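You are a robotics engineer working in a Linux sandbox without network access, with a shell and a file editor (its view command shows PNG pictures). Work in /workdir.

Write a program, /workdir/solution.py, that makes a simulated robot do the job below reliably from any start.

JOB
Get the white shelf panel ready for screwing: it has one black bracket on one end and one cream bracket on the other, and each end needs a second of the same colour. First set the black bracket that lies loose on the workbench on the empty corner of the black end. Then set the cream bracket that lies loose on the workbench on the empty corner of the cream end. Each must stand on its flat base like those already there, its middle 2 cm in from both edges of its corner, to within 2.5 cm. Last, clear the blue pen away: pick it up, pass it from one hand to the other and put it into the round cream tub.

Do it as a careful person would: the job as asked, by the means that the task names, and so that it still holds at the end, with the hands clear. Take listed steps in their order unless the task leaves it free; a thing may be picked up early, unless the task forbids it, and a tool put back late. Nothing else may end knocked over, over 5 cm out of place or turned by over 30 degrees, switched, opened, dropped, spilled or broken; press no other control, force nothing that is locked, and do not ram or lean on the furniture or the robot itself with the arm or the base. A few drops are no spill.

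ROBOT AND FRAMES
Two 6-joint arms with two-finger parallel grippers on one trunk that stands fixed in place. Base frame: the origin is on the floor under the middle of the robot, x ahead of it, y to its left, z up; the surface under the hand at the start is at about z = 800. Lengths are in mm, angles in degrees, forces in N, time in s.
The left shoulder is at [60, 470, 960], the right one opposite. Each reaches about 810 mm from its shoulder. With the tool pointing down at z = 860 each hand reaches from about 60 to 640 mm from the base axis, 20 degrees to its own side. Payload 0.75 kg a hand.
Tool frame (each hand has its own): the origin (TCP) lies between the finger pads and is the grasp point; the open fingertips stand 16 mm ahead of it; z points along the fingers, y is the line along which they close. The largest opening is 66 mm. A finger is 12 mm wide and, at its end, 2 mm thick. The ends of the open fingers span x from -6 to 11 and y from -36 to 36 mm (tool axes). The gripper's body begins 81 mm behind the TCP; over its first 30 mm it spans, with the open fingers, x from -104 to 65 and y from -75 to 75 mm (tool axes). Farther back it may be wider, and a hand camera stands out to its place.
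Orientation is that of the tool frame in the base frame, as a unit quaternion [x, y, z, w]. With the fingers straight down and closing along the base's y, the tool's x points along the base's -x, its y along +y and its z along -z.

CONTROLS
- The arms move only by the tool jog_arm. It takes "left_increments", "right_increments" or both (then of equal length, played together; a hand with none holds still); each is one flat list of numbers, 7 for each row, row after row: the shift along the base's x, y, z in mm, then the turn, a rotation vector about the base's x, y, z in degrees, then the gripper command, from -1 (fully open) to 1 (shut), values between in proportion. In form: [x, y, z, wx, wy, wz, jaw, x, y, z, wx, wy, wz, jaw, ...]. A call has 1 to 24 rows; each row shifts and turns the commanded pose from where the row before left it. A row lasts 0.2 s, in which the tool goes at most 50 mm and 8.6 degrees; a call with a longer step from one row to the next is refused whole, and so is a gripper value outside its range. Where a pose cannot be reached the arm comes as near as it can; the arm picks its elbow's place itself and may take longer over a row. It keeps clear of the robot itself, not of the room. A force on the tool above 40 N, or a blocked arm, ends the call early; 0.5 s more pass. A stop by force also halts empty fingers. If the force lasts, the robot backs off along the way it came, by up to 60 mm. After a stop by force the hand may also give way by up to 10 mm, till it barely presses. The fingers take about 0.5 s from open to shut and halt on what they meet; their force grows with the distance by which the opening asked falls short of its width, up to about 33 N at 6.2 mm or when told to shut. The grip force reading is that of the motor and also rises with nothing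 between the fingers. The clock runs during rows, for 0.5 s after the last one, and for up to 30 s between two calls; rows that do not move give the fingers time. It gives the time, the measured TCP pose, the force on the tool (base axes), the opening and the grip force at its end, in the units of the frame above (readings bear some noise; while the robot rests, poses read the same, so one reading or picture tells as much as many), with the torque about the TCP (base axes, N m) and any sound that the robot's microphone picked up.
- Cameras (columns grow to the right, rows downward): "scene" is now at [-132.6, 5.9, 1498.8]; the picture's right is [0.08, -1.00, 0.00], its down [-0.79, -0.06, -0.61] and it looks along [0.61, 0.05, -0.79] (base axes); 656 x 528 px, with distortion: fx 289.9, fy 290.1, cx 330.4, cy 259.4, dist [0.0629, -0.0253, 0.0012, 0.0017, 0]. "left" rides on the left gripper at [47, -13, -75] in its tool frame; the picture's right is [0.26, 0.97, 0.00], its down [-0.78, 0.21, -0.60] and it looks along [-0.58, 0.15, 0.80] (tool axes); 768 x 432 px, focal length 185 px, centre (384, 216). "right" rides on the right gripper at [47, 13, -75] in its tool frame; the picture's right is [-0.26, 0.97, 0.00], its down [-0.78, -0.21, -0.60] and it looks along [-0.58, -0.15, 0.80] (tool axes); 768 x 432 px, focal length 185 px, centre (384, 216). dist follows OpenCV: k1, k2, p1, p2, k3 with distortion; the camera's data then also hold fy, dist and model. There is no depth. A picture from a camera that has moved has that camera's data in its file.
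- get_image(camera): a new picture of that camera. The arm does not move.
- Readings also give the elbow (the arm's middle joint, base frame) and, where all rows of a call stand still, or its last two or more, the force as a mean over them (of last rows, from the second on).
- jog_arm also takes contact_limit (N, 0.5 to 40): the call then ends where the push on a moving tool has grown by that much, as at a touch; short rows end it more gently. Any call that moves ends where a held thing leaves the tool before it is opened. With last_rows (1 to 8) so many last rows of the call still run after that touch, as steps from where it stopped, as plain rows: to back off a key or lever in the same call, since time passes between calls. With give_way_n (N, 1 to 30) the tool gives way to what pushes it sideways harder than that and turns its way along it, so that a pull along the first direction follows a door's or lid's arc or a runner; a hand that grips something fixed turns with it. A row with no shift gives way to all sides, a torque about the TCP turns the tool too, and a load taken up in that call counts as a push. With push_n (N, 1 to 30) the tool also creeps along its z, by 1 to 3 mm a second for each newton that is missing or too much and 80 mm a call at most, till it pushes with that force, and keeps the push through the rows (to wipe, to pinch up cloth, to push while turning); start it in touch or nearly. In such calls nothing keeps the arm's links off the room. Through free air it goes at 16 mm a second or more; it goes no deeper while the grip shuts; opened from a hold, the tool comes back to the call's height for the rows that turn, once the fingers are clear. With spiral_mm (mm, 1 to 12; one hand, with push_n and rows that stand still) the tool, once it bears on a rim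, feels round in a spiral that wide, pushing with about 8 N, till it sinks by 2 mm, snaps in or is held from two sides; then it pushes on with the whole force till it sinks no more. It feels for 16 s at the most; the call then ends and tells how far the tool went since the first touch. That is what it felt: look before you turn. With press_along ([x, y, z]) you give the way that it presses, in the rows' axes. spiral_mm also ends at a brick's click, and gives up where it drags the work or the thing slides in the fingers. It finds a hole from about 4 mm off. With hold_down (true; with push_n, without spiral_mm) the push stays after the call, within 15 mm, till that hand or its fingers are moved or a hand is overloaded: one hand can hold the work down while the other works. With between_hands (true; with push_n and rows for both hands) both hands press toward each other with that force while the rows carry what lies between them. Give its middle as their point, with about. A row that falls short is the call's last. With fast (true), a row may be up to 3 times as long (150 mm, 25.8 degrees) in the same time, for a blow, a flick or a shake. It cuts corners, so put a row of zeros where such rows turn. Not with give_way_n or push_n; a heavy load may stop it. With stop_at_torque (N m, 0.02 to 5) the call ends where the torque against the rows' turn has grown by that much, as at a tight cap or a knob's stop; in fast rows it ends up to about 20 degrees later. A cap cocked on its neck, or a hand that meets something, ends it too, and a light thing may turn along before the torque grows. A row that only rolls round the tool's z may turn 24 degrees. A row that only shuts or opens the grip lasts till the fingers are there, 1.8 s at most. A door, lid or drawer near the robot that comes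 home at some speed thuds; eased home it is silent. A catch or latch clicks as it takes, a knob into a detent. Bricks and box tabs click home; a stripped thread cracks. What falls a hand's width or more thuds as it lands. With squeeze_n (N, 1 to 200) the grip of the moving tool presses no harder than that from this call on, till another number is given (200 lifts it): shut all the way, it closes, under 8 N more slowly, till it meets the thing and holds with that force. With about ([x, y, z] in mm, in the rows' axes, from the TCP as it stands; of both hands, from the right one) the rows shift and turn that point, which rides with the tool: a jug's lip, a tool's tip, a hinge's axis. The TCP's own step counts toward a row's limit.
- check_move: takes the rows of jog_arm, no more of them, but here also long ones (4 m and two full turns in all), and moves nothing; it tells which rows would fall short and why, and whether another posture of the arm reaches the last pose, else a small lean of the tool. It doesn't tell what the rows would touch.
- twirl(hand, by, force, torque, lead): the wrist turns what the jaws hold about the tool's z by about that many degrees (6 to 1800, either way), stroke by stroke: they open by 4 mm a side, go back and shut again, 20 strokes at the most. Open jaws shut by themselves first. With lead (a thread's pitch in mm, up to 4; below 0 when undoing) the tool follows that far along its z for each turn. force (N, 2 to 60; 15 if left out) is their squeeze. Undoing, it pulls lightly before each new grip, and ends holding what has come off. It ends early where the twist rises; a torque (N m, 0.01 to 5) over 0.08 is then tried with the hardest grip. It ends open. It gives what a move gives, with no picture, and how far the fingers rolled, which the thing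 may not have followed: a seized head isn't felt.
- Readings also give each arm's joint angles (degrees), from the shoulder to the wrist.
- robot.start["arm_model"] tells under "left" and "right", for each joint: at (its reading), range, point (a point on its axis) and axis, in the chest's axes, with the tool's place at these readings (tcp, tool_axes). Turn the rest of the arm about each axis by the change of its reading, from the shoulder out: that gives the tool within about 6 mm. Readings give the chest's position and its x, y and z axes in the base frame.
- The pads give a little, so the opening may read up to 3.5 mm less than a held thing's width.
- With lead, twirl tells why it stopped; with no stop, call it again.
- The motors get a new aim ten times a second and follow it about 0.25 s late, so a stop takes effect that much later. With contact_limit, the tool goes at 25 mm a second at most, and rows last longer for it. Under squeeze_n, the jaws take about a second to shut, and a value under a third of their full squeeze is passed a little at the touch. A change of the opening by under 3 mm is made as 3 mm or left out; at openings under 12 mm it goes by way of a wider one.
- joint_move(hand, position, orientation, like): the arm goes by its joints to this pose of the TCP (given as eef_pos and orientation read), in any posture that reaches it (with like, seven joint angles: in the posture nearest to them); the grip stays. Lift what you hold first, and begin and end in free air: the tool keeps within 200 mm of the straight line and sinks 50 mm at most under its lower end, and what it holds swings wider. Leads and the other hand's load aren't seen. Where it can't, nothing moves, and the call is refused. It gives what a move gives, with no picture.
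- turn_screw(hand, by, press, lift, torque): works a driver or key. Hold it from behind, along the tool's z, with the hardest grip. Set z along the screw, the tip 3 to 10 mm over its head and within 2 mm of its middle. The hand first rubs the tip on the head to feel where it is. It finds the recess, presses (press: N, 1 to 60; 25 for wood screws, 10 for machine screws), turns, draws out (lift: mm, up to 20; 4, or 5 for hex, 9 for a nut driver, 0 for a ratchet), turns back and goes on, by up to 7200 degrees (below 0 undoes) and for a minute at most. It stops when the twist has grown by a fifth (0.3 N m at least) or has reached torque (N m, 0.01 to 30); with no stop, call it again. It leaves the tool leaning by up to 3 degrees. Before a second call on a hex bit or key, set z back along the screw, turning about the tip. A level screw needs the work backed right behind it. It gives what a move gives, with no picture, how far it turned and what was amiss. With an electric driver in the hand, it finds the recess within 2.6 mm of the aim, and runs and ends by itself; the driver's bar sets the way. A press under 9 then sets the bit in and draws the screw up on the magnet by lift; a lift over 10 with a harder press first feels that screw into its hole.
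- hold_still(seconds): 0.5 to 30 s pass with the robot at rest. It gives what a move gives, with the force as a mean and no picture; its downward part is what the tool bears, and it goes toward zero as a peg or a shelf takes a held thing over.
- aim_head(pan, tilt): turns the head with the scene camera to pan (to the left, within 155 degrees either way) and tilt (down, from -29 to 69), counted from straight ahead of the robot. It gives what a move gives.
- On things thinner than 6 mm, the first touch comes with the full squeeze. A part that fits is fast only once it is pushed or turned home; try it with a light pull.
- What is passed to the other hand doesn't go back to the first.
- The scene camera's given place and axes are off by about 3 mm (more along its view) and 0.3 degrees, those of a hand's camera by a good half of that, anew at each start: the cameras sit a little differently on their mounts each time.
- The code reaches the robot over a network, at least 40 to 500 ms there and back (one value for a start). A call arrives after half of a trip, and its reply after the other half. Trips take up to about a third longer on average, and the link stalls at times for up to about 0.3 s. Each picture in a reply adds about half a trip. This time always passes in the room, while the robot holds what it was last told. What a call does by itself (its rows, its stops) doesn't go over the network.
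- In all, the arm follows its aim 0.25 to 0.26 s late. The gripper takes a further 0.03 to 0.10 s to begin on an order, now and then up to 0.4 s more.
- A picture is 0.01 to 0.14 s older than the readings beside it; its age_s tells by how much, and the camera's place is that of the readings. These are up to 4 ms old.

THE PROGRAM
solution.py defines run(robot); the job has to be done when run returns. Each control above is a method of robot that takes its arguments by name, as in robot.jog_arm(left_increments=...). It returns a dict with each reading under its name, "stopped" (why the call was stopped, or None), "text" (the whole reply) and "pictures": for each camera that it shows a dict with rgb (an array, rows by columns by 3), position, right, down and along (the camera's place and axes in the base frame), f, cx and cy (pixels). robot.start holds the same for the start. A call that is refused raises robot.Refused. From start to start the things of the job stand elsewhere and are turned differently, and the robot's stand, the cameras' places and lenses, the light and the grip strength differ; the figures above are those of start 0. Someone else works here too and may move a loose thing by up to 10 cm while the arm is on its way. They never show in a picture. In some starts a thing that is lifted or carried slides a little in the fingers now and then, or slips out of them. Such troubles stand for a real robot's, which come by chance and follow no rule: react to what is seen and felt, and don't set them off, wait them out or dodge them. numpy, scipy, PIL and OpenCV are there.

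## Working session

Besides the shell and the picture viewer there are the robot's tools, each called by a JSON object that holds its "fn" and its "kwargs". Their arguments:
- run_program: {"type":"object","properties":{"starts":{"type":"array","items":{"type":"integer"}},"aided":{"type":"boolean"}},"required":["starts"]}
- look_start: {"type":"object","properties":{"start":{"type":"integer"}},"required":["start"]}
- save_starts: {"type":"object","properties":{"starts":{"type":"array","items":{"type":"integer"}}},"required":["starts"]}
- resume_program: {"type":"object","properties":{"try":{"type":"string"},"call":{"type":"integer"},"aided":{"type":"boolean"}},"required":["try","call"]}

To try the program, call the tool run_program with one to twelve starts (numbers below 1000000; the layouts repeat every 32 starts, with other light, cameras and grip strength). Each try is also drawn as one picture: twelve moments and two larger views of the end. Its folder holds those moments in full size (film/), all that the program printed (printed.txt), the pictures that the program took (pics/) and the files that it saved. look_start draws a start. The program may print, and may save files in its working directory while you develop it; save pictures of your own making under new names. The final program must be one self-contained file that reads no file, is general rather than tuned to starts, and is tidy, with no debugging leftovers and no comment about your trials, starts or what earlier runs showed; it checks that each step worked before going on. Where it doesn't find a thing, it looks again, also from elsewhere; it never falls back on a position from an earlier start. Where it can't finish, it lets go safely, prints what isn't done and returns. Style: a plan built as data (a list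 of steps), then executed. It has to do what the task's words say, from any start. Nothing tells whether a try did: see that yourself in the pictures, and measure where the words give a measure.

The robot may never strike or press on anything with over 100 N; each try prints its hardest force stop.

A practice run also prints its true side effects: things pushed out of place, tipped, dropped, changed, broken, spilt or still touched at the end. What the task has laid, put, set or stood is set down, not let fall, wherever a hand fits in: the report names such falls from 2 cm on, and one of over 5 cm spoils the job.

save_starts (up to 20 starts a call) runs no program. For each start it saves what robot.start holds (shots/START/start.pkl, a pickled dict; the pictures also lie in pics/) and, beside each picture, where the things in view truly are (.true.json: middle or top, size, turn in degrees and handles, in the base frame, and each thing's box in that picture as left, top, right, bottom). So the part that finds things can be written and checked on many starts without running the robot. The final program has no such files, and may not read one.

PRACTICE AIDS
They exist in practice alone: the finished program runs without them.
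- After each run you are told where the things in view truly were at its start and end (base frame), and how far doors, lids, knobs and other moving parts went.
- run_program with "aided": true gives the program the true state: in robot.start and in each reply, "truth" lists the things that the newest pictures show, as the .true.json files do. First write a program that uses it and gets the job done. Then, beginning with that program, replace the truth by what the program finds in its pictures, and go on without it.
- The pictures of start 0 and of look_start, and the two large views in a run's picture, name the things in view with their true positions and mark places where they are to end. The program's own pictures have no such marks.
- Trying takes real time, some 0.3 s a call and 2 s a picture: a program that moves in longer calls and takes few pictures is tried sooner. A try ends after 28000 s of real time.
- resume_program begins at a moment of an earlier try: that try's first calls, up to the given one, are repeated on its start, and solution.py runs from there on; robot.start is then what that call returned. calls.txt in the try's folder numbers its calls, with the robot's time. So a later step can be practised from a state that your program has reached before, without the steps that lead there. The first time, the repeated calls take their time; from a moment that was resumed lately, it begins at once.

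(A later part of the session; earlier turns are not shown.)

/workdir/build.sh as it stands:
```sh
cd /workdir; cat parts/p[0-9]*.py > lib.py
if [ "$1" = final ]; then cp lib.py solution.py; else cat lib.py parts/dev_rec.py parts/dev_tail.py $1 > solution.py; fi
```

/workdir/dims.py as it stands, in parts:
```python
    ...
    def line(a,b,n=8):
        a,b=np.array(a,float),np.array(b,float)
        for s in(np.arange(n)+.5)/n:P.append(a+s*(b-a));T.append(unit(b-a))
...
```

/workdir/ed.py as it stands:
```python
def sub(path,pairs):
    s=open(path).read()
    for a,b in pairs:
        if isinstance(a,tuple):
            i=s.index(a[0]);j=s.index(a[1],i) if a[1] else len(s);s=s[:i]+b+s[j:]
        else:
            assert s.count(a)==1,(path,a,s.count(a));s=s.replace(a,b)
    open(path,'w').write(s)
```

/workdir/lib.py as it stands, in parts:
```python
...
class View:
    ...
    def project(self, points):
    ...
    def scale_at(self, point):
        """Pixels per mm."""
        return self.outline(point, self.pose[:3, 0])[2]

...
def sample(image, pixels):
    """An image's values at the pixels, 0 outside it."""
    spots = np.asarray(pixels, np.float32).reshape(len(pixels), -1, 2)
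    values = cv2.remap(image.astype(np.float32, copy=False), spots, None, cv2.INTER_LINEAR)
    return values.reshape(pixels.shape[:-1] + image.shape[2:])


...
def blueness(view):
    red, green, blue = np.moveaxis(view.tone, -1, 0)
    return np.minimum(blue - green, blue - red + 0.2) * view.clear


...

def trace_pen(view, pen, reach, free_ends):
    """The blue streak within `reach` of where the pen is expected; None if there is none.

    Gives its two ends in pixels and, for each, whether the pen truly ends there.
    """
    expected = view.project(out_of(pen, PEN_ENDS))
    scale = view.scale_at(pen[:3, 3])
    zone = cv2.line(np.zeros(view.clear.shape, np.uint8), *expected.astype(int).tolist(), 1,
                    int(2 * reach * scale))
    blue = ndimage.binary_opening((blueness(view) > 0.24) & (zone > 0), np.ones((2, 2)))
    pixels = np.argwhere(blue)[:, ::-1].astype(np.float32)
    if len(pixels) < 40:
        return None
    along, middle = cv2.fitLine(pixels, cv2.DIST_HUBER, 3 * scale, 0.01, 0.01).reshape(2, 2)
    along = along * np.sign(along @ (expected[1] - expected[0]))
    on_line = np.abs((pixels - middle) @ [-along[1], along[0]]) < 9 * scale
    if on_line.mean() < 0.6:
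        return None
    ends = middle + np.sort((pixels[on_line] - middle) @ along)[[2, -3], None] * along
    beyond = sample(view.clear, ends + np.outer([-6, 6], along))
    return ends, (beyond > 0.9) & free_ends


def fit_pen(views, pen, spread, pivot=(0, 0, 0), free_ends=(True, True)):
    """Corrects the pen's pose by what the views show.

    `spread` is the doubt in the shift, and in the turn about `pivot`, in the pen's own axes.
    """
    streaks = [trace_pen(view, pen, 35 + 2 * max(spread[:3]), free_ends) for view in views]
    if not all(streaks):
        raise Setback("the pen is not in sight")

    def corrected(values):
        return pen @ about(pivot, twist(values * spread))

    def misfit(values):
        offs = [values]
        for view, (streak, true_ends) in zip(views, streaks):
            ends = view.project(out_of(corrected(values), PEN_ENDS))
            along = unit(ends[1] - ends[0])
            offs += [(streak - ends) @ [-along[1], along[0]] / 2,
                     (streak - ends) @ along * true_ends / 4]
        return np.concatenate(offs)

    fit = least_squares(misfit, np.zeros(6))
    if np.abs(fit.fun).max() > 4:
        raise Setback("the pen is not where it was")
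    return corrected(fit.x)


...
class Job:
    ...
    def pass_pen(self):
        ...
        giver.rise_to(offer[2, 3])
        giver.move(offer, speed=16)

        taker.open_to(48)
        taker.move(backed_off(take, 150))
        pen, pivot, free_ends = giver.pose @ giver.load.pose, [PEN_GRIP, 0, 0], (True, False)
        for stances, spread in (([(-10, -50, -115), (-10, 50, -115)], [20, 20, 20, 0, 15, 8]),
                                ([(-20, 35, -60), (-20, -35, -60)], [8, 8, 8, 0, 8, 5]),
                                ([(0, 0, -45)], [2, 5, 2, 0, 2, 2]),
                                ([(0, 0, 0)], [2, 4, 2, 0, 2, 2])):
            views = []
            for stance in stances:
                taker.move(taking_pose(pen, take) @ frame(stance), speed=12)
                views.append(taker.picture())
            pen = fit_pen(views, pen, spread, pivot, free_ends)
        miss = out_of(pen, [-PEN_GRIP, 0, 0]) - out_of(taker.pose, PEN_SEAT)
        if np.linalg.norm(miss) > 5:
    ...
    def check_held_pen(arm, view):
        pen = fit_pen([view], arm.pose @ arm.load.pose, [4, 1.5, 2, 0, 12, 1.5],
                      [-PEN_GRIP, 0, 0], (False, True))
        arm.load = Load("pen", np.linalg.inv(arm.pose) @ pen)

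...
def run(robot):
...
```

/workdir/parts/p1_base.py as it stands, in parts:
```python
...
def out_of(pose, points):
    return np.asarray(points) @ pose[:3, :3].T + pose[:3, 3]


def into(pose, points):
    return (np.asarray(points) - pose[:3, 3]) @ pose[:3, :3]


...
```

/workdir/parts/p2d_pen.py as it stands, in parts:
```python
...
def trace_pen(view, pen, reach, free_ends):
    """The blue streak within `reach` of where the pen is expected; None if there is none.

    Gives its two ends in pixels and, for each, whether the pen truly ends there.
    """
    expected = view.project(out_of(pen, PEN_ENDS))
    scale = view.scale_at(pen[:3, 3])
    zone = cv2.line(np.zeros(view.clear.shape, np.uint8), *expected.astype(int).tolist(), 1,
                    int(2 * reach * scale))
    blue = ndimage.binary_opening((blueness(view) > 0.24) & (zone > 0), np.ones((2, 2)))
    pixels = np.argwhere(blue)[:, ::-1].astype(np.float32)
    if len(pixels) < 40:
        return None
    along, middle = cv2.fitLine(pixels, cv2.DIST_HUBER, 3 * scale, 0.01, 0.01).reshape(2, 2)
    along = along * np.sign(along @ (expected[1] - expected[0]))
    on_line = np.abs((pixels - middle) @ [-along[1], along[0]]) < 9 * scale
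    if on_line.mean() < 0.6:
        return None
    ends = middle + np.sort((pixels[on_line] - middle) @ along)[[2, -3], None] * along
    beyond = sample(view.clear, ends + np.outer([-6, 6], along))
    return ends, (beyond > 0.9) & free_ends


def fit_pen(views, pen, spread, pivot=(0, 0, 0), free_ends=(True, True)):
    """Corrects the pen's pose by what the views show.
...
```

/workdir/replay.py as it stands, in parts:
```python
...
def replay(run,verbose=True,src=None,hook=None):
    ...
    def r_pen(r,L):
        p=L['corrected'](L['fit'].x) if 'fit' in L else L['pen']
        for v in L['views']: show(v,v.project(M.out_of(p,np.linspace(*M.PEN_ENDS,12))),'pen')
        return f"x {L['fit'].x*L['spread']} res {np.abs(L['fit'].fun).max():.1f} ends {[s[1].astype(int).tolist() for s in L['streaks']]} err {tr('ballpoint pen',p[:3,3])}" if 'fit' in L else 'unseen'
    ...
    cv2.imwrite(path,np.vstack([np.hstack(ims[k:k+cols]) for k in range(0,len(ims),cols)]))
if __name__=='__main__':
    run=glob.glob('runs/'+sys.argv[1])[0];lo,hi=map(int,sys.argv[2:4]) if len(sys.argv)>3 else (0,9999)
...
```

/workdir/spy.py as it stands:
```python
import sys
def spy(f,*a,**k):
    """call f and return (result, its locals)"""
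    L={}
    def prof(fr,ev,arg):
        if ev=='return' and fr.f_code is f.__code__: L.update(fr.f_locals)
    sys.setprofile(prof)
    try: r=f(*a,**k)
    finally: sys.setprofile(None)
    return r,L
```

View /workdir/tmp/a.png

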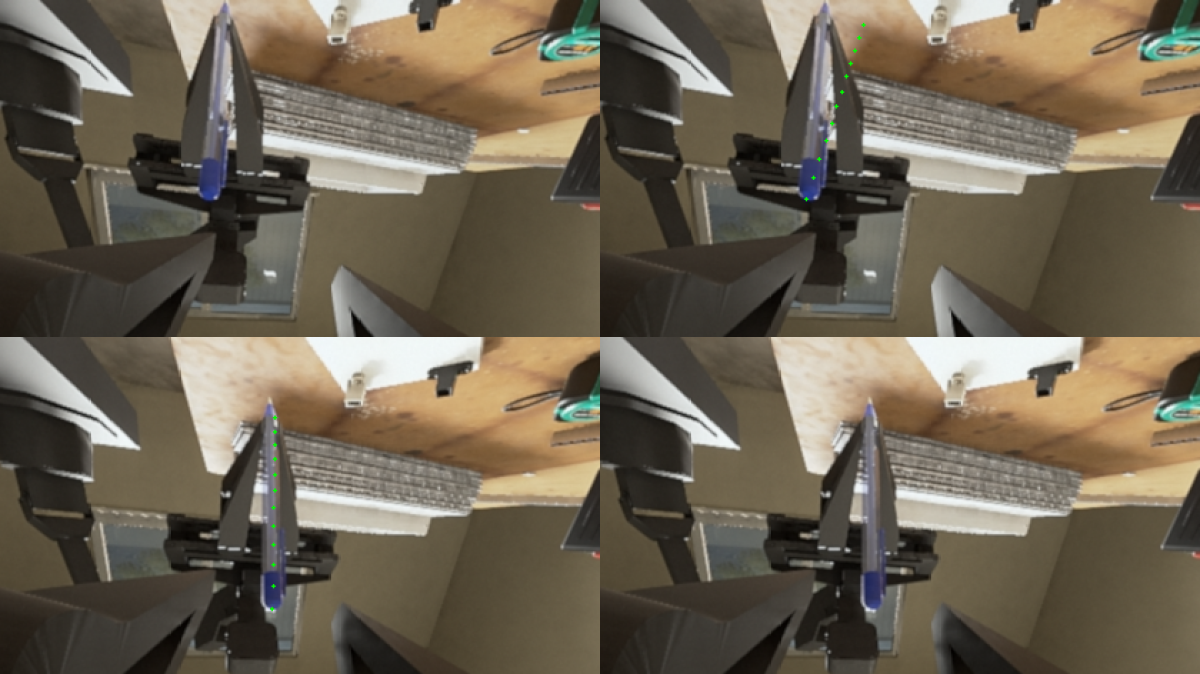

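```bash
cd /workdir && grep -H "fit_pen x" runs/01[1-7]*/rep.txt | sed -E 's/runs\/([^/]*)\/rep.txt:([0-9]+).* res ([0-9.]+) ends (.*) err.*/\3 \1 \2 \4/' | sort -rn | head -12; cat > t_trace.py <<'E'
import sys,glob,pickle
from replay import *
from multiprocessing import Pool
def f(run):
    O=[]
    def hook(name,r,L,R,M):
        if name=='fit_pen' and 'fit' in L:
            for v in L['views']:
                pen=L['pen'];e=v.project(M.out_of(pen,M.PEN_ENDS));sc=v.scale_at(pen[:3,3]);reach=35+2*max(L['spread'][:3])
                zone=cv2.line(np.zeros(v.clear.shape,np.uint8),*e.astype(int).tolist(),1,int(2*reach*sc))
                fe=v.project(M.out_of(L['corrected'](L['fit'].x),np.linspace(*M.PEN_ENDS,40)))
                O.append((run[5:],R.i,L['free_ends'],sc,fe,M.sample(v.clear,fe),cv2.imencode('.png',np.clip(M.blueness(v)*zone*200,0,255).astype(np.uint8))[1]))
    replay(run,False,hook=hook);return O
if __name__=='__main__':
    cv2.setNumThreads(1)
    with Pool(2) as p: O=sum(p.map(f,sorted(glob.glob('runs/01[267]_*')),1),[])
    pickle.dump(O,open('tmp/trace.pkl','wb'));print(len(O))
E
OMP_NUM_THREADS=1 timeout 570 python t_trace.py
```

```text
4.0 017_start114 129 [[1, 0]]
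3.9 017_start78 253 [[1, 0]]
3.5 012_start35 145 [[0, 1]]
3.4 016_start81 129 [[1, 0]]
3.4 014_start43 109 [[1, 1]]
3.3 014_start43 157 [[1, 1]]
3.2 017_start74 162 [[0, 1]]
3.2 015_start51 142 [[0, 1]]
3.1 015_start47 153 [[1, 0]]
3.1 015_start45 134 [[1, 0]]
3.1 012_start46 128 [[1, 0]]
3.0 017_start114 153 [[1, 0]]
429
```

```bash
cd /workdir && cat > t_trace2.py <<'E'
import pickle,cv2,numpy as np
from scipy import ndimage
from replay import montage
O=pickle.load(open('tmp/trace.pkl','rb'))
def tr(b,sc,fe,low,hi=.24):
    strong=ndimage.binary_opening(b>hi,np.ones((2,2)))
    blue=ndimage.binary_propagation(strong,mask=ndimage.binary_opening(b>low,np.ones((2,2))))
    px=np.argwhere(blue)[:,::-1].astype(np.float32)
    al,mid=cv2.fitLine(px,cv2.DIST_HUBER,3*sc,.01,.01).reshape(2,2);al=al*np.sign(al@(fe[-1]-fe[0]))
    on=np.abs((px-mid)@[-al[1],al[0]])<9*sc;s=np.sort((px[on]-mid)@al)[[2,-3]]
    d=fe[-1]-fe[0];ang=np.degrees(np.arcsin((al[0]*d[1]-al[1]*d[0])/np.linalg.norm(d)))
    return s[1]-s[0],on.mean(),abs(ang)
R=[]
for run,i,free,sc,fe,cl,im in O:
    b=cv2.imdecode(im,0)/200;L=(np.linalg.norm(np.diff(fe,axis=0),axis=1)*(cl[1:]>.5)).sum()
    R.append([np.array(tr(b,sc,fe,low))/[L,1,1] for low in(.24,.18,.14,.1)])
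R=np.array(R);np.set_printoptions(precision=2,suppress=True,linewidth=200)
for j in range(4): print(np.sort(R[:,j,0])[[0,2,5,10,20,-5,-1]],np.sort(R[:,j,1])[[0,2,5,10]],np.sort(R[:,j,2])[[-20,-10,-5,-2,-1]])
for k in list(np.argsort(R[:,0,0])[:8])+list(np.argsort(R[:,2,1])[:3]): print(O[k][:3],R[k].ravel())
E
python t_trace2.py; for x in 017_start78:253 016_start81:129 012_start35:145 017_start74:162 015_start47:153 012_start46:128; do grep -h "^${x#*:} fit_pen" runs/${x%:*}/rep.txt; done
```

```text
[0.11 0.13 0.19 0.24 0.31 1.36 1.63] [0.96 0.97 0.97 0.97] [ 4.22  5.8   6.95 11.87 29.09]
[0.12 0.14 0.25 0.31 0.36 1.38 1.63] [0.96 0.96 0.97 0.97] [ 5.4   7.8   8.53 10.62 11.59]
[0.13 0.14 0.28 0.36 0.41 1.39 1.63] [0.95 0.96 0.97 0.99] [ 9.22 10.27 12.01 13.72 16.92]
[0.13 0.29 0.39 0.42 0.44 1.39 1.63] [0.96 0.97 0.98 0.99] [10.9  12.13 12.85 15.26 16.06]
('012_start35', 128, (True, False)) [0.11 1.   6.71 0.12 1.   1.05 0.13 1.   0.81 0.17 1.   2.36]
('016_start75', 153, (False, True)) [0.13 1.   1.44 0.13 1.   5.38 0.13 1.   0.67 0.13 1.   5.88]
('017_start115', 137, (True, False)) [0.13 1.   1.84 0.14 1.   5.22 0.14 1.   5.23 0.85 1.   0.02]
('017_start83', 134, (True, False)) [0.19 1.   4.75 0.22 1.   2.26 0.41 1.   3.71 0.48 1.   5.44]
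('016_start70', 122, (True, False)) [0.19 1.   1.8  0.25 1.   6.87 0.28 1.   9.22 0.4  1.   4.05]
('012_start46', 122, (True, False)) [ 0.19  1.   29.09  0.31  1.   10.62  0.31  1.    6.5   0.81  0.99  4.71]
('017_start83', 128, (True, False)) [0.21 1.   4.62 0.22 1.   6.1  0.35 1.   9.41 0.38 1.   8.84]
('012_start38', 126, (True, False)) [0.22 1.   6.22 0.28 1.   1.85 0.42 1.   2.09 0.43 1.   0.2 ]
('012_start36', 123, (True, False)) [ 0.47  0.99  3.    0.49  0.97  0.13  0.5   0.95  1.69  0.97  0.99 10.  ]
('017_start113', 126, (True, False)) [ 0.46  0.99  0.21  0.48  0.97  4.16  0.49  0.96  6.24  1.23  1.   12.82]
('017_start110', 132, (True, False)) [0.43 0.97 0.34 0.44 0.96 1.52 0.45 0.96 1.43 1.08 1.   4.07]
253 fit_pen x [ -4.9 -12.4   2.    0.    1.4  -7.8] res 3.9 ends [[1, 0]] err [13. -3.  9.]
129 fit_pen x [ -0.5 -13.1   0.5  -0.   -1.   -6.8] res 3.4 ends [[1, 0]] err [-13.  -5.  -5.]
145 fit_pen x [ 0.3 -5.2  0.8  0.   0.9  0.5] res 3.5 ends [[0, 1]] err [-3. -4. -6.]
162 fit_pen x [ 0.  -2.1  0.5  0.   0.4  0.6] res 3.2 ends [[0, 1]] err [-3. -4. -8.]
153 fit_pen x [ -0.1 -11.4   0.3  -0.   -1.3  -6.2] res 3.1 ends [[1, 0]] err [-0.  3. -2.]
128 fit_pen x [-4.3  1.6  1.5  0.   2.2 -1.5] res 3.1 ends [[1, 0]] err [23.  1.  8.]
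```

```bash
cd /workdir && python - <<'E'
from ed import sub
sub('parts/p2d_pen.py',[('''    blue = ndimage.binary_opening((blueness(view) > 0.24) & (zone > 0), np.ones((2, 2)))
    pixels = np.argwhere(blue)[:, ::-1].astype(np.float32)
''','''    if not zone.any():
        return None
    # The barrel is much paler than the cap, so pale blue counts where it adjoins deep blue.
    blue = blueness(view) * zone
    deep, pale = (ndimage.binary_opening(blue > least, np.ones((2, 2)))
                  for least in (0.24, max(0.1, np.percentile(blue[zone > 0], 80) + 0.06)))
    pixels = np.argwhere(ndimage.binary_propagation(deep, mask=pale))[:, ::-1].astype(np.float32)
''')])
E
sh build.sh; python lint.py; cat > t_trace3.py <<'E'
import sys,glob,pickle,lib
from replay import *
from multiprocessing import Pool
def f(run):
    O=[]
    def hook(name,r,L,R,M):
        if name=='fit_pen' and r is not None:
            try: p=lib.fit_pen(L['views'],L['pen'],L['spread'],L['pivot'],L['free_ends'])
            except lib.Setback as e: O.append((99,run[5:],R.i,L['free_ends'],str(e)));return
            d=lib.into(r,lib.out_of(p,[[-41,0,0],[41,0,0]]))-[[-41,0,0],[41,0,0]]
            O.append((round(np.abs(d).max(),1),run[5:],R.i,L['free_ends'],d.round().astype(int).tolist()))
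    replay(run,False,hook=hook);return O
if __name__=='__main__':
    cv2.setNumThreads(1)
    with Pool(2) as p: O=sum(p.map(f,sorted(glob.glob('runs/01[67]_*')),1),[])
    for k in((True,True),(True,False),(False,True)):
        o=sorted([x for x in O if x[3]==k],reverse=True);print(k,len(o),np.median([x[0] for x in o]))
        for x in o[:5]: print(' ',*x[:3],x[4])
E
OMP_NUM_THREADS=1 timeout 570 python t_trace3.py
```

```text
unused def run
[] 1540
(True, True) 104 0.4
  1.4 017_start96 103 [[0, -1, 0], [0, -1, 0]]
  1.4 017_start83 97 [[0, -1, 0], [0, -1, 0]]
  1.3 017_start78 217 [[0, -1, 0], [0, -1, 0]]
  1.3 016_start69 131 [[0, -1, 0], [0, 0, 0]]
  1.3 016_start69 119 [[0, -1, 0], [0, -1, 0]]
(True, False) 98 3.4000000000000004
  99 016_start75 142 the pen is not where it was
  23.9 016_start69 142 [[1, 0, -3], [-1, -4, -24]]
  18.2 017_start78 247 [[-18, -2, 0], [-18, -11, 4]]
  17.4 017_start78 251 [[-1, -4, 1], [-2, -17, 4]]
  17.3 016_start71 139 [[1, 0, -2], [0, -2, -17]]
(False, True) 50 0.8
  5.4 016_start75 153 [[0, -3, 2], [0, -2, -5]]
  3.6 016_start69 161 [[1, 0, 0], [1, -1, -4]]
  3.3 016_start71 158 [[0, 0, 0], [0, -1, -3]]
  2.9 016_start68 143 [[0, 0, 0], [0, 0, -3]]
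  2.7 017_start74 162 [[0, 3, -1], [0, 2, 0]]
```

```bash
cd /workdir && python - <<'E'
from ed import sub
sub('parts/p2d_pen.py',[(('''    if not zone.any():''','''    if len(pixels) < 40:'''),'''    blue = ndimage.binary_opening((blueness(view) > 0.24) & (zone > 0), np.ones((2, 2)))
    pixels = np.argwhere(blue)[:, ::-1].astype(np.float32)
'''),('np.abs(fit.fun).max() > 4:','np.abs(fit.fun).max() > 4.5:')])
sub('parts/p5_job.py',[('[2, 5, 2, 0, 2, 2]','[2, 7, 2, 0, 2, 4]'),('[4, 1.5, 2, 0, 12, 1.5]','[4, 2, 2, 0, 12, 1.5]')])
E
sh build.sh; python lint.py; diff <(sed '/^import pickle, traceback/,$d' runs/017_start82/solution.py) lib.py | grep -c '^[<>]'
```

```text
unused def run
[] 1535
63
```

{"fn": "run_program", "kwargs": {"starts": [74,80,114,78,77,97,98,99,100], "aided": true}}

```text
start 74: the program ran to its end; ended at 279 s after 166 calls; force stops 0; side effects: none; picture: runs/020_start74/film.png
truly, at the start (base frame, mm): shelf bracket middle [419.0, -392.0, 809.0], turned 172.0 degrees; shelf panel face top [382.0, -93.0, 810.0], turned -45.0 degrees; shelf bracket middle [453.0, 40.0, 809.0], turned -90.0 degrees; ballpoint pen middle [324.0, -227.0, 804.0], turned 95.0 degrees; screw tub middle [617.0, -17.0, 843.0], turned 107.0 degrees; shelf bracket middle [242.0, -9.0, 819.0], turned -90.0 degrees; shelf panel middle [382.0, -93.0, 805.0], turned -45.0 degrees; shelf bracket middle [529.0, -179.0, 819.0], turned -135.0 degrees; crumpled paper wipe middle [435.0, 308.0, 812.0], its own corners [[419.0, 355.0, 808.0], [402.0, 250.0, 805.0], [475.0, 261.0, 813.0], [450.0, 368.0, 815.0]], 67% lying open; wrist loop middle [669.0, -216.0, 803.0]; tape measure middle [671.0, -144.0, 818.0], turned 50.0 degrees; long drawer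 board middle [626.0, -553.0, 885.0], turned -6.0 degrees; long drawer board middle [626.0, -551.0, 875.0], turned -6.0 degrees; steel pincers middle [443.0, 342.0, 805.0], turned -155.0 degrees; pincers handle middle [448.0, 356.0, 804.0], turned to 0.0 degrees (shut 0.0, open 30.0); spray button middle [705.0, 41.0, 915.0], slid to -0.0 (shut 0.0, open 4.0)
truly, at the end (base frame, mm): shelf bracket middle [455.0, -236.0, 819.0], turned 97.0 degrees; shelf panel face top [383.0, -93.0, 810.0], turned -45.0 degrees; shelf bracket middle [306.0, 55.0, 819.0], turned -90.0 degrees; ballpoint pen middle [615.0, -1.0, 862.0], turned -52.0 degrees; screw tub middle [617.0, -17.0, 843.0], turned 107.0 degrees; screw box middle [364.0, 480.0, 828.0], turned -66.0 degrees; notched plastic strip middle [414.0, 586.0, 801.0], turned -64.0 degrees; plastic sliver middle [479.0, 451.0, 803.0], turned -61.0 degrees; pincers handle middle [448.0, 356.0, 804.0], turned to 0.0 degrees (shut 0.0, open 30.0); crumpled paper wipe middle [435.0, 308.0, 812.0], its own corners [[419.0, 355.0, 808.0], [402.0, 250.0, 805.0], [475.0, 261.0, 813.0], [450.0, 368.0, 815.0]], 67% lying open; steel pincers middle [443.0, 342.0, 805.0], turned -155.0 degrees; long drawer board middle [626.0, -553.0, 885.0], turned -6.0 degrees; long drawer board middle [626.0, -551.0, 875.0], turned -6.0 degrees; marking gauge strip middle [556.0, 346.0, 804.0], turned -102.0 degrees; long drawer board middle [628.0, -553.0, 865.0], turned -6.0 degrees; long drawer board middle [627.0, -549.0, 855.0], turned -6.0 degrees
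truly, parts that move: pincers handle turns from 0 (shut) to 30 (open) degrees: 0 at the start, 0 to 0 on the way, 0 at the end; spray button slides from 0 (shut) to 4 (open) mm: -0 at the start, -0 to -0 on the way, -0 at the end; tape hook slides from 0 (shut) to 400 (open) mm: -0 at the start, -0 to -0 on the way, -0 at the end; tape lock slides from 0 (shut) to 7 (open) mm: 0 at the start, 0 to 0 on the way, 0 at the end; battery release button slides from 0 (shut) to 4 (open) mm: -0 at the start, -0 to -0 on the way, -0 at the end

start 80: the program ran to its end; ended at 336 s after 207 calls; force stops 0; side effects: none; picture: runs/020_start80/film.png
truly, at the start (base frame, mm): shelf bracket middle [290.0, -318.0, 809.0], turned -125.0 degrees; shelf panel face top [382.0, -93.0, 810.0], turned -45.0 degrees; shelf bracket middle [453.0, 40.0, 809.0], turned -90.0 degrees; ballpoint pen middle [324.0, -227.0, 804.0], turned 95.0 degrees; screw tub middle [635.0, 125.0, 843.0], turned -162.0 degrees; shelf bracket middle [242.0, -9.0, 819.0], turned -90.0 degrees; shelf panel middle [382.0, -93.0, 805.0], turned -45.0 degrees; shelf bracket middle [529.0, -179.0, 819.0], turned -135.0 degrees; crumpled paper wipe middle [435.0, 308.0, 812.0], its own corners [[419.0, 355.0, 808.0], [402.0, 250.0, 805.0], [475.0, 261.0, 813.0], [450.0, 368.0, 815.0]], 67% lying open; steel pincers middle [443.0, 342.0, 805.0], turned -155.0 degrees; pincers handle middle [448.0, 356.0, 804.0], turned to 0.0 degrees (shut 0.0, open 30.0); tape measure middle [671.0, -144.0, 818.0], turned 50.0 degrees
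truly, at the end (base frame, mm): shelf bracket middle [455.0, -237.0, 819.0], turned -101.0 degrees; shelf panel face top [383.0, -93.0, 810.0], turned -45.0 degrees; shelf bracket middle [310.0, 52.0, 819.0], turned -91.0 degrees; ballpoint pen middle [627.0, 141.0, 863.0], turned -36.0 degrees; screw tub middle [635.0, 125.0, 843.0], turned -162.0 degrees; screw box middle [364.0, 480.0, 828.0], turned -66.0 degrees; notched plastic strip middle [414.0, 586.0, 801.0], turned -64.0 degrees; plastic sliver middle [479.0, 451.0, 803.0], turned -61.0 degrees; pincers handle middle [448.0, 356.0, 804.0], turned to 0.0 degrees (shut 0.0, open 30.0); crumpled paper wipe middle [435.0, 308.0, 812.0], its own corners [[419.0, 355.0, 808.0], [402.0, 250.0, 805.0], [475.0, 261.0, 813.0], [450.0, 368.0, 815.0]], 67% lying open; steel pincers middle [443.0, 342.0, 805.0], turned -155.0 degrees; long drawer board middle [626.0, -553.0, 885.0], turned -6.0 degrees; long drawer board middle [626.0, -551.0, 875.0], turned -6.0 degrees; marking gauge strip middle [556.0, 346.0, 804.0], turned -102.0 degrees; long drawer board middle [628.0, -553.0, 865.0], turned -6.0 degrees; long drawer board middle [627.0, -549.0, 855.0], turned -6.0 degrees
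truly, parts that move: pincers handle turns from 0 (shut) to 30 (open) degrees: 0 at the start, 0 to 0 on the way, 0 at the end; spray button slides from 0 (shut) to 4 (open) mm: -0 at the start, -0 to -0 on the way, -0 at the end; tape hook slides from 0 (shut) to 400 (open) mm: -0 at the start, -0 to -0 on the way, -0 at the end; tape lock slides from 0 (shut) to 7 (open) mm: 0 at the start, 0 to 0 on the way, 0 at the end
Setback: the right arm stopped in row 1 (right hand): the held thing left the tool; the commanded pose is now the measured one

start 114: the program ran to its end; ended at 270 s after 165 calls; force stops 0; side effects: none; picture: runs/020_start114/film.png
truly, at the start (base frame, mm): shelf bracket middle [428.0, -360.0, 809.0], turned -161.0 degrees; shelf panel face top [432.0, -93.0, 810.0], turned -45.0 degrees; shelf bracket middle [503.0, 40.0, 809.0], turned -90.0 degrees; ballpoint pen middle [374.0, -227.0, 804.0], turned 95.0 degrees; screw tub middle [706.0, 129.0, 843.0], turned 169.0 degrees; shelf bracket middle [292.0, -9.0, 819.0], turned -90.0 degrees; shelf panel middle [432.0, -93.0, 805.0], turned -45.0 degrees; shelf bracket middle [579.0, -179.0, 819.0], turned -135.0 degrees; crumpled paper wipe middle [485.0, 307.0, 812.0], its own corners [[469.0, 355.0, 808.0], [452.0, 250.0, 805.0], [525.0, 261.0, 813.0], [500.0, 368.0, 815.0]], 67% lying open; pincers handle middle [498.0, 355.0, 804.0], turned to 0.0 degrees (shut 0.0, open 30.0); steel pincers middle [493.0, 342.0, 805.0], turned -155.0 degrees
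truly, at the end (base frame, mm): shelf bracket middle [507.0, -239.0, 819.0], turned 109.0 degrees; shelf panel face top [432.0, -93.0, 810.0], turned -45.0 degrees; shelf bracket middle [359.0, 51.0, 819.0], turned -92.0 degrees; ballpoint pen middle [689.0, 136.0, 865.0], turned -6.0 degrees; screw tub middle [706.0, 129.0, 843.0], turned 169.0 degrees; screw box middle [415.0, 479.0, 828.0], turned -66.0 degrees; notched plastic strip middle [464.0, 586.0, 801.0], turned -64.0 degrees; pincers handle middle [498.0, 355.0, 804.0], turned to 0.0 degrees (shut 0.0, open 30.0); plastic sliver middle [529.0, 451.0, 803.0], turned -61.0 degrees; crumpled paper wipe middle [485.0, 307.0, 812.0], its own corners [[469.0, 355.0, 808.0], [452.0, 250.0, 805.0], [525.0, 261.0, 813.0], [500.0, 368.0, 815.0]], 67% lying open; steel pincers middle [493.0, 342.0, 805.0], turned -155.0 degrees
truly, parts that move: pincers handle turns from 0 (shut) to 30 (open) degrees: 0 at the start, 0 to 0 on the way, 0 at the end; spray button slides from 0 (shut) to 4 (open) mm: -0 at the start, -0 to -0 on the way, -0 at the end; tape hook slides from 0 (shut) to 400 (open) mm: -0 at the start, -0 to -0 on the way, -0 at the end; tape lock slides from 0 (shut) to 7 (open) mm: 0 at the start, 0 to 0 on the way, 0 at the end

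start 78: the program ran to its end; ended at 471 s after 247 calls; force stops 0; side effects: none; picture: runs/020_start78/film.png
truly, at the start (base frame, mm): shelf bracket middle [390.0, -316.0, 809.0], turned 171.0 degrees; shelf panel face top [382.0, -43.0, 810.0], turned -45.0 degrees; shelf bracket middle [453.0, 90.0, 809.0], turned -90.0 degrees; ballpoint pen middle [324.0, -177.0, 804.0], turned 95.0 degrees; screw tub middle [613.0, 155.0, 843.0], turned -177.0 degrees; shelf bracket middle [242.0, 41.0, 819.0], turned -90.0 degrees; shelf panel middle [382.0, -43.0, 805.0], turned -45.0 degrees; shelf bracket middle [529.0, -129.0, 819.0], turned -135.0 degrees; crumpled paper wipe middle [435.0, 357.0, 812.0], its own corners [[419.0, 405.0, 808.0], [402.0, 300.0, 805.0], [475.0, 311.0, 813.0], [450.0, 418.0, 815.0]], 67% lying open
truly, at the end (base frame, mm): shelf bracket middle [453.0, -188.0, 819.0], turned 97.0 degrees; shelf panel face top [382.0, -43.0, 810.0], turned -45.0 degrees; shelf bracket middle [304.0, 101.0, 819.0], turned -106.0 degrees; ballpoint pen middle [615.0, 137.0, 863.0], turned 133.0 degrees; screw tub middle [613.0, 155.0, 843.0], turned -177.0 degrees; screw box middle [365.0, 529.0, 828.0], turned -66.0 degrees; crumpled paper wipe middle [435.0, 357.0, 812.0], its own corners [[419.0, 405.0, 808.0], [402.0, 300.0, 805.0], [475.0, 311.0, 813.0], [450.0, 418.0, 815.0]], 67% lying open; pincers handle middle [448.0, 406.0, 804.0], turned to -0.0 degrees (shut 0.0, open 30.0); steel pincers middle [443.0, 392.0, 805.0], turned -155.0 degrees; plastic sliver middle [479.0, 501.0, 803.0], turned -61.0 degrees; notched plastic strip middle [414.0, 636.0, 801.0], turned -64.0 degrees; long drawer board middle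 [626.0, -504.0, 885.0], turned -6.0 degrees; long drawer board middle [626.0, -502.0, 875.0], turned -6.0 degrees; marking gauge strip middle [556.0, 396.0, 804.0], turned -102.0 degrees; long drawer board middle [628.0, -503.0, 865.0], turned -6.0 degrees; long drawer board middle [627.0, -499.0, 855.0], turned -6.0 degrees
truly, parts that move: pincers handle turns from 0 (shut) to 30 (open) degrees: -0 at the start, -0 to -0 on the way, -0 at the end; spray button slides from 0 (shut) to 4 (open) mm: -0 at the start, -0 to -0 on the way, -0 at the end; tape hook slides from 0 (shut) to 400 (open) mm: -0 at the start, -0 to -0 on the way, -0 at the end; tape lock slides from 0 (shut) to 7 (open) mm: 0 at the start, 0 to 0 on the way, 0 at the end
Setback: the black bracket is not where it was
Setback: the right arm stopped in row 3 (right hand): the held thing left the tool; the commanded pose is now the measured one
Setback: the pen slipped out of the left hand

start 77: the program ran to its end; ended at 244 s after 166 calls; force stops 0; side effects: none; picture: runs/020_start77/film.png
truly, at the start (base frame, mm): shelf bracket middle [365.0, -383.0, 809.0], turned 143.0 degrees; shelf panel face top [382.0, -93.0, 810.0], turned -45.0 degrees; shelf bracket middle [453.0, 40.0, 809.0], turned -90.0 degrees; ballpoint pen middle [324.0, -227.0, 804.0], turned 95.0 degrees; screw tub middle [622.0, 34.0, 843.0], turned 169.0 degrees; shelf bracket middle [242.0, -9.0, 819.0], turned -90.0 degrees; shelf panel middle [382.0, -93.0, 805.0], turned -45.0 degrees; crumpled paper wipe middle [435.0, 308.0, 812.0], its own corners [[419.0, 355.0, 808.0], [402.0, 250.0, 805.0], [475.0, 261.0, 813.0], [450.0, 368.0, 815.0]], 67% lying open; shelf bracket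 middle [529.0, -179.0, 819.0], turned -135.0 degrees; steel pincers middle [443.0, 342.0, 805.0], turned -155.0 degrees; pincers handle middle [448.0, 356.0, 804.0], turned to 0.0 degrees (shut 0.0, open 30.0); spray button middle [705.0, 41.0, 915.0], slid to -0.0 (shut 0.0, open 4.0)
truly, at the end (base frame, mm): shelf bracket middle [456.0, -239.0, 819.0], turned 98.0 degrees; shelf panel face top [383.0, -93.0, 810.0], turned -45.0 degrees; shelf bracket middle [307.0, 54.0, 819.0], turned -90.0 degrees; ballpoint pen middle [609.0, 43.0, 862.0], turned 8.0 degrees; screw tub middle [624.0, 33.0, 843.0], turned 169.0 degrees; screw box middle [364.0, 480.0, 828.0], turned -66.0 degrees; notched plastic strip middle [414.0, 586.0, 801.0], turned -64.0 degrees; plastic sliver middle [479.0, 451.0, 803.0], turned -61.0 degrees; pincers handle middle [448.0, 356.0, 804.0], turned to 0.0 degrees (shut 0.0, open 30.0); crumpled paper wipe middle [435.0, 308.0, 812.0], its own corners [[419.0, 355.0, 808.0], [402.0, 250.0, 805.0], [475.0, 261.0, 813.0], [450.0, 368.0, 815.0]], 67% lying open; steel pincers middle [443.0, 342.0, 805.0], turned -155.0 degrees; long drawer board middle [626.0, -553.0, 885.0], turned -6.0 degrees; long drawer board middle [626.0, -551.0, 875.0], turned -6.0 degrees; marking gauge strip middle [556.0, 346.0, 804.0], turned -102.0 degrees; long drawer board middle [628.0, -553.0, 865.0], turned -6.0 degrees; long drawer board middle [627.0, -549.0, 855.0], turned -6.0 degrees
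truly, parts that move: pincers handle turns from 0 (shut) to 30 (open) degrees: 0 at the start, 0 to 0 on the way, 0 at the end; spray button slides from 0 (shut) to 4 (open) mm: -0 at the start, -0 to -0 on the way, -0 at the end; tape hook slides from 0 (shut) to 400 (open) mm: -0 at the start, -0 to -0 on the way, -0 at the end; tape lock slides from 0 (shut) to 7 (open) mm: 0 at the start, 0 to 0 on the way, 0 at the end

start 97: the program ran to its end; ended at 265 s after 168 calls; force stops 0; side effects: none; picture: runs/020_start97/film.png
truly, at the start (base frame, mm): shelf bracket middle [322.0, -207.0, 809.0], turned -84.0 degrees; shelf panel face top [382.0, 7.0, 810.0], turned -45.0 degrees; shelf bracket middle [453.0, 140.0, 809.0], turned -90.0 degrees; ballpoint pen middle [324.0, -127.0, 804.0], turned 95.0 degrees; screw tub middle [639.0, 234.0, 843.0], turned 132.0 degrees; shelf panel middle [382.0, 7.0, 805.0], turned -45.0 degrees; shelf bracket middle [242.0, 91.0, 819.0], turned -90.0 degrees; crumpled paper wipe middle [435.0, 408.0, 812.0], its own corners [[419.0, 455.0, 808.0], [402.0, 350.0, 805.0], [475.0, 361.0, 813.0], [450.0, 468.0, 815.0]], 67% lying open; shelf bracket middle [529.0, -79.0, 819.0], turned -135.0 degrees; steel pincers middle [443.0, 442.0, 805.0], turned -155.0 degrees; pincers handle middle [448.0, 456.0, 804.0], turned to -0.0 degrees (shut 0.0, open 30.0); spray button middle [705.0, 141.0, 915.0], slid to -0.0 (shut 0.0, open 4.0); marking gauge strip middle [556.0, 446.0, 804.0], turned -102.0 degrees; sprayer collar middle [705.0, 141.0, 898.0], turned 110.0 degrees; small spray bottle middle [705.0, 141.0, 851.0], turned 110.0 degrees; screw box middle [364.0, 580.0, 828.0], turned -66.0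 degrees
truly, at the end (base frame, mm): shelf bracket middle [455.0, -139.0, 819.0], turned -82.0 degrees; shelf panel face top [382.0, 7.0, 810.0], turned -45.0 degrees; shelf bracket middle [305.0, 152.0, 819.0], turned -91.0 degrees; ballpoint pen middle [624.0, 246.0, 864.0], turned -14.0 degrees; screw tub middle [639.0, 234.0, 843.0], turned 132.0 degrees; screw box middle [364.0, 580.0, 828.0], turned -66.0 degrees; crumpled paper wipe middle [435.0, 408.0, 812.0], its own corners [[419.0, 455.0, 808.0], [402.0, 350.0, 805.0], [475.0, 361.0, 813.0], [450.0, 468.0, 815.0]], 67% lying open; pincers handle middle [448.0, 456.0, 804.0], turned to -0.0 degrees (shut 0.0, open 30.0); steel pincers middle [443.0, 442.0, 805.0], turned -155.0 degrees; plastic sliver middle [479.0, 551.0, 803.0], turned -61.0 degrees; notched plastic strip middle [414.0, 686.0, 801.0], turned -64.0 degrees; long drawer board middle [626.0, -453.0, 885.0], turned -6.0 degrees; marking gauge strip middle [556.0, 446.0, 804.0], turned -102.0 degrees; long drawer board middle [626.0, -451.0, 875.0], turned -6.0 degrees; long drawer board middle [628.0, -453.0, 865.0], turned -6.0 degrees; long drawer board middle [627.0, -449.0, 855.0], turned -6.0 degrees
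truly, parts that move: pincers handle turns from 0 (shut) to 30 (open) degrees: -0 at the start, -0 to -0 on the way, -0 at the end; spray button slides from 0 (shut) to 4 (open) mm: -0 at the start, -0 to -0 on the way, -0 at the end; tape hook slides from 0 (shut) to 400 (open) mm: -0 at the start, -0 to -0 on the way, -0 at the end; tape lock slides from 0 (shut) to 7 (open) mm: 0 at the start, 0 to 0 on the way, 0 at the end

start 98: the program ran to its end; ended at 283 s after 166 calls; force stops 0; side effects: none; picture: runs/020_start98/film.png
truly, at the start (base frame, mm): shelf bracket middle [296.0, -324.0, 809.0], turned 94.0 degrees; shelf panel face top [382.0, -43.0, 810.0], turned -45.0 degrees; shelf bracket middle [453.0, 90.0, 809.0], turned -90.0 degrees; ballpoint pen middle [324.0, -177.0, 804.0], turned 95.0 degrees; screw tub middle [610.0, 45.0, 843.0], turned -88.0 degrees; shelf bracket middle [242.0, 41.0, 819.0], turned -90.0 degrees; shelf panel middle [382.0, -43.0, 805.0], turned -45.0 degrees; shelf bracket middle [529.0, -129.0, 819.0], turned -135.0 degrees; crumpled paper wipe middle [435.0, 357.0, 812.0], its own corners [[419.0, 405.0, 808.0], [402.0, 300.0, 805.0], [475.0, 311.0, 813.0], [450.0, 418.0, 815.0]], 67% lying open; spray button middle [705.0, 90.0, 915.0], slid to -0.0 (shut 0.0, open 4.0)
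truly, at the end (base frame, mm): shelf bracket middle [460.0, -190.0, 819.0], turned 96.0 degrees; shelf panel face top [382.0, -43.0, 810.0], turned -45.0 degrees; shelf bracket middle [308.0, 100.0, 819.0], turned -90.0 degrees; ballpoint pen middle [595.0, 56.0, 864.0], turned -2.0 degrees; screw tub middle [610.0, 45.0, 843.0], turned -88.0 degrees; screw box middle [365.0, 529.0, 828.0], turned -66.0 degrees; crumpled paper wipe middle [435.0, 357.0, 812.0], its own corners [[419.0, 405.0, 808.0], [402.0, 300.0, 805.0], [475.0, 311.0, 813.0], [450.0, 418.0, 815.0]], 67% lying open; pincers handle middle [448.0, 406.0, 804.0], turned to -0.0 degrees (shut 0.0, open 30.0); steel pincers middle [443.0, 392.0, 805.0], turned -155.0 degrees; plastic sliver middle [479.0, 501.0, 803.0], turned -61.0 degrees; notched plastic strip middle [414.0, 636.0, 801.0], turned -64.0 degrees; long drawer board middle [626.0, -504.0, 885.0], turned -6.0 degrees; long drawer board middle [626.0, -502.0, 875.0], turned -6.0 degrees; marking gauge strip middle [556.0, 396.0, 804.0], turned -102.0 degrees; long drawer board middle [628.0, -503.0, 865.0], turned -6.0 degrees; long drawer board middle [627.0, -499.0, 855.0], turned -6.0 degrees
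truly, parts that move: spray button slides from 0 (shut) to 4 (open) mm: -0 at the start, -0 to -0 on the way, -0 at the end; pincers handle turns from 0 (shut) to 30 (open) degrees: -0 at the start, -0 to -0 on the way, -0 at the end; tape hook slides from 0 (shut) to 400 (open) mm: -0 at the start, -0 to -0 on the way, -0 at the end; tape lock slides from 0 (shut) to 7 (open) mm: 0 at the start, 0 to 0 on the way, 0 at the end; battery release button slides from 0 (shut) to 4 (open) mm: -0 at the start, -0 to -0 on the way, -0 at the end

start 99: the program ran to its end; ended at 367 s after 217 calls; force stops 0; side effects: none; picture: runs/020_start99/film.png
truly, at the start (base frame, mm): shelf bracket middle [411.0, -385.0, 809.0], turned -168.0 degrees; shelf panel face top [382.0, -143.0, 810.0], turned -45.0 degrees; shelf bracket middle [453.0, -10.0, 809.0], turned -90.0 degrees; ballpoint pen middle [324.0, -277.0, 804.0], turned 95.0 degrees; screw tub middle [614.0, -59.0, 843.0], turned 178.0 degrees; screw box middle [364.0, 430.0, 828.0], turned -66.0 degrees; short screw middle [330.0, 464.0, 810.0], turned 80.0 degrees; short screw middle [332.0, 479.0, 810.0], turned -160.0 degrees; short screw middle [324.0, 484.0, 810.0], turned 51.0 degrees; short screw middle [323.0, 469.0, 810.0], turned 134.0 degrees; short screw middle [323.0, 494.0, 810.0], turned 48.0 degrees; short screw middle [316.0, 481.0, 810.0], turned -135.0 degrees; short screw middle [314.0, 489.0, 810.0], turned 72.0 degrees; short screw middle [321.0, 508.0, 810.0], turned 163.0 degrees; short screw middle [315.0, 503.0, 810.0], turned 178.0 degrees; notched plastic strip middle [414.0, 536.0, 801.0], turned -64.0 degrees
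truly, at the end (base frame, mm): shelf bracket middle [451.0, -288.0, 819.0], turned 100.0 degrees; shelf panel face top [378.0, -144.0, 810.0], turned -46.0 degrees; shelf bracket middle [308.0, 2.0, 819.0], turned -78.0 degrees; ballpoint pen middle [594.0, -48.0, 872.0], turned -44.0 degrees; screw tub middle [614.0, -59.0, 843.0], turned 178.0 degrees; screw box middle [364.0, 430.0, 828.0], turned -66.0 degrees; notched plastic strip middle [414.0, 536.0, 801.0], turned -64.0 degrees; plastic sliver middle [479.0, 401.0, 803.0], turned -61.0 degrees; pincers handle middle [448.0, 306.0, 804.0], turned to -0.0 degrees (shut 0.0, open 30.0); steel pincers middle [443.0, 292.0, 805.0], turned -155.0 degrees; crumpled paper wipe middle [435.0, 258.0, 812.0], its own corners [[419.0, 305.0, 808.0], [402.0, 200.0, 805.0], [475.0, 211.0, 813.0], [450.0, 318.0, 815.0]], 67% lying open; long drawer board middle [626.0, -603.0, 885.0], turned -6.0 degrees; long drawer board middle [626.0, -601.0, 875.0], turned -6.0 degrees; marking gauge strip middle [556.0, 296.0, 804.0], turned -102.0 degrees; long drawer board middle [628.0, -603.0, 865.0], turned -6.0 degrees; shelf bracket middle [524.0, -232.0, 819.0], turned -136.0 degrees
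truly, parts that move: spray button slides from 0 (shut) to 4 (open) mm: -0 at the start, -0 to -0 on the way, -0 at the end; tape hook slides from 0 (shut) to 400 (open) mm: -0 at the start, -0 to -0 on the way, -0 at the end; pincers handle turns from 0 (shut) to 30 (open) degrees: -0 at the start, -0 to -0 on the way, -0 at the end; tape lock slides from 0 (shut) to 7 (open) mm: 0 at the start, 0 to 0 on the way, 0 at the end; battery release button slides from 0 (shut) to 4 (open) mm: -0 at the start, -0 to -0 on the way, -0 at the end
Setback: the cream bracket is not on its corner yet

start 100: the program ran to its end; ended at 263 s after 167 calls; force stops 0; side effects: none; picture: runs/020_start100/film.png
truly, at the start (base frame, mm): shelf bracket middle [314.0, -348.0, 809.0], turned 131.0 degrees; shelf panel face top [382.0, -93.0, 810.0], turned -45.0 degrees; shelf bracket middle [453.0, 40.0, 809.0], turned -90.0 degrees; ballpoint pen middle [324.0, -227.0, 804.0], turned 95.0 degrees; screw tub middle [590.0, 10.0, 843.0], turned -90.0 degrees; shelf bracket middle [242.0, -9.0, 819.0], turned -90.0 degrees; shelf panel middle [382.0, -93.0, 805.0], turned -45.0 degrees; shelf bracket middle [529.0, -179.0, 819.0], turned -135.0 degrees; long drawer board middle [626.0, -554.0, 885.0], turned -6.0 degrees; crumpled paper wipe middle [435.0, 307.0, 812.0], its own corners [[419.0, 355.0, 808.0], [402.0, 250.0, 805.0], [475.0, 261.0, 813.0], [450.0, 368.0, 815.0]], 67% lying open; long drawer board middle [626.0, -552.0, 875.0], turned -6.0 degrees; wrist loop middle [669.0, -216.0, 803.0]; long drawer board middle [628.0, -553.0, 865.0], turned -6.0 degrees; long drawer board middle [627.0, -549.0, 855.0], turned -6.0 degrees; long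 drawer board middle [630.0, -551.0, 845.0], turned -6.0 degrees; tape measure middle [671.0, -144.0, 818.0], turned 50.0 degrees
truly, at the end (base frame, mm): shelf bracket middle [452.0, -233.0, 819.0], turned 99.0 degrees; shelf panel face top [379.0, -94.0, 810.0], turned -46.0 degrees; shelf bracket middle [306.0, 55.0, 819.0], turned -91.0 degrees; ballpoint pen middle [578.0, 14.0, 860.0], turned -5.0 degrees; screw tub middle [591.0, 10.0, 843.0], turned -90.0 degrees; screw box middle [365.0, 479.0, 828.0], turned -66.0 degrees; notched plastic strip middle [414.0, 586.0, 801.0], turned -64.0 degrees; plastic sliver middle [479.0, 451.0, 803.0], turned -61.0 degrees; pincers handle middle [448.0, 356.0, 804.0], turned to -0.0 degrees (shut 0.0, open 30.0); crumpled paper wipe middle [435.0, 307.0, 812.0], its own corners [[419.0, 355.0, 808.0], [402.0, 250.0, 805.0], [475.0, 261.0, 813.0], [450.0, 368.0, 815.0]], 67% lying open; steel pincers middle [443.0, 342.0, 805.0], turned -155.0 degrees; long drawer board middle [626.0, -554.0, 885.0], turned -6.0 degrees; long drawer board middle [626.0, -552.0, 875.0], turned -6.0 degrees; marking gauge strip middle [556.0, 346.0, 804.0], turned -102.0 degrees; long drawer board middle [628.0, -553.0, 865.0], turned -6.0 degrees; long drawer board middle [627.0, -549.0, 855.0], turned -6.0 degrees
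truly, parts that move: pincers handle turns from 0 (shut) to 30 (open) degrees: -0 at the start, -0 to -0 on the way, -0 at the end; spray button slides from 0 (shut) to 4 (open) mm: -0 at the start, -0 to -0 on the way, -0 at the end; tape hook slides from 0 (shut) to 400 (open) mm: -0 at the start, -0 to -0 on the way, -0 at the end; tape lock slides from 0 (shut) to 7 (open) mm: 0 at the start, 0 to 0 on the way, 0 at the end
```

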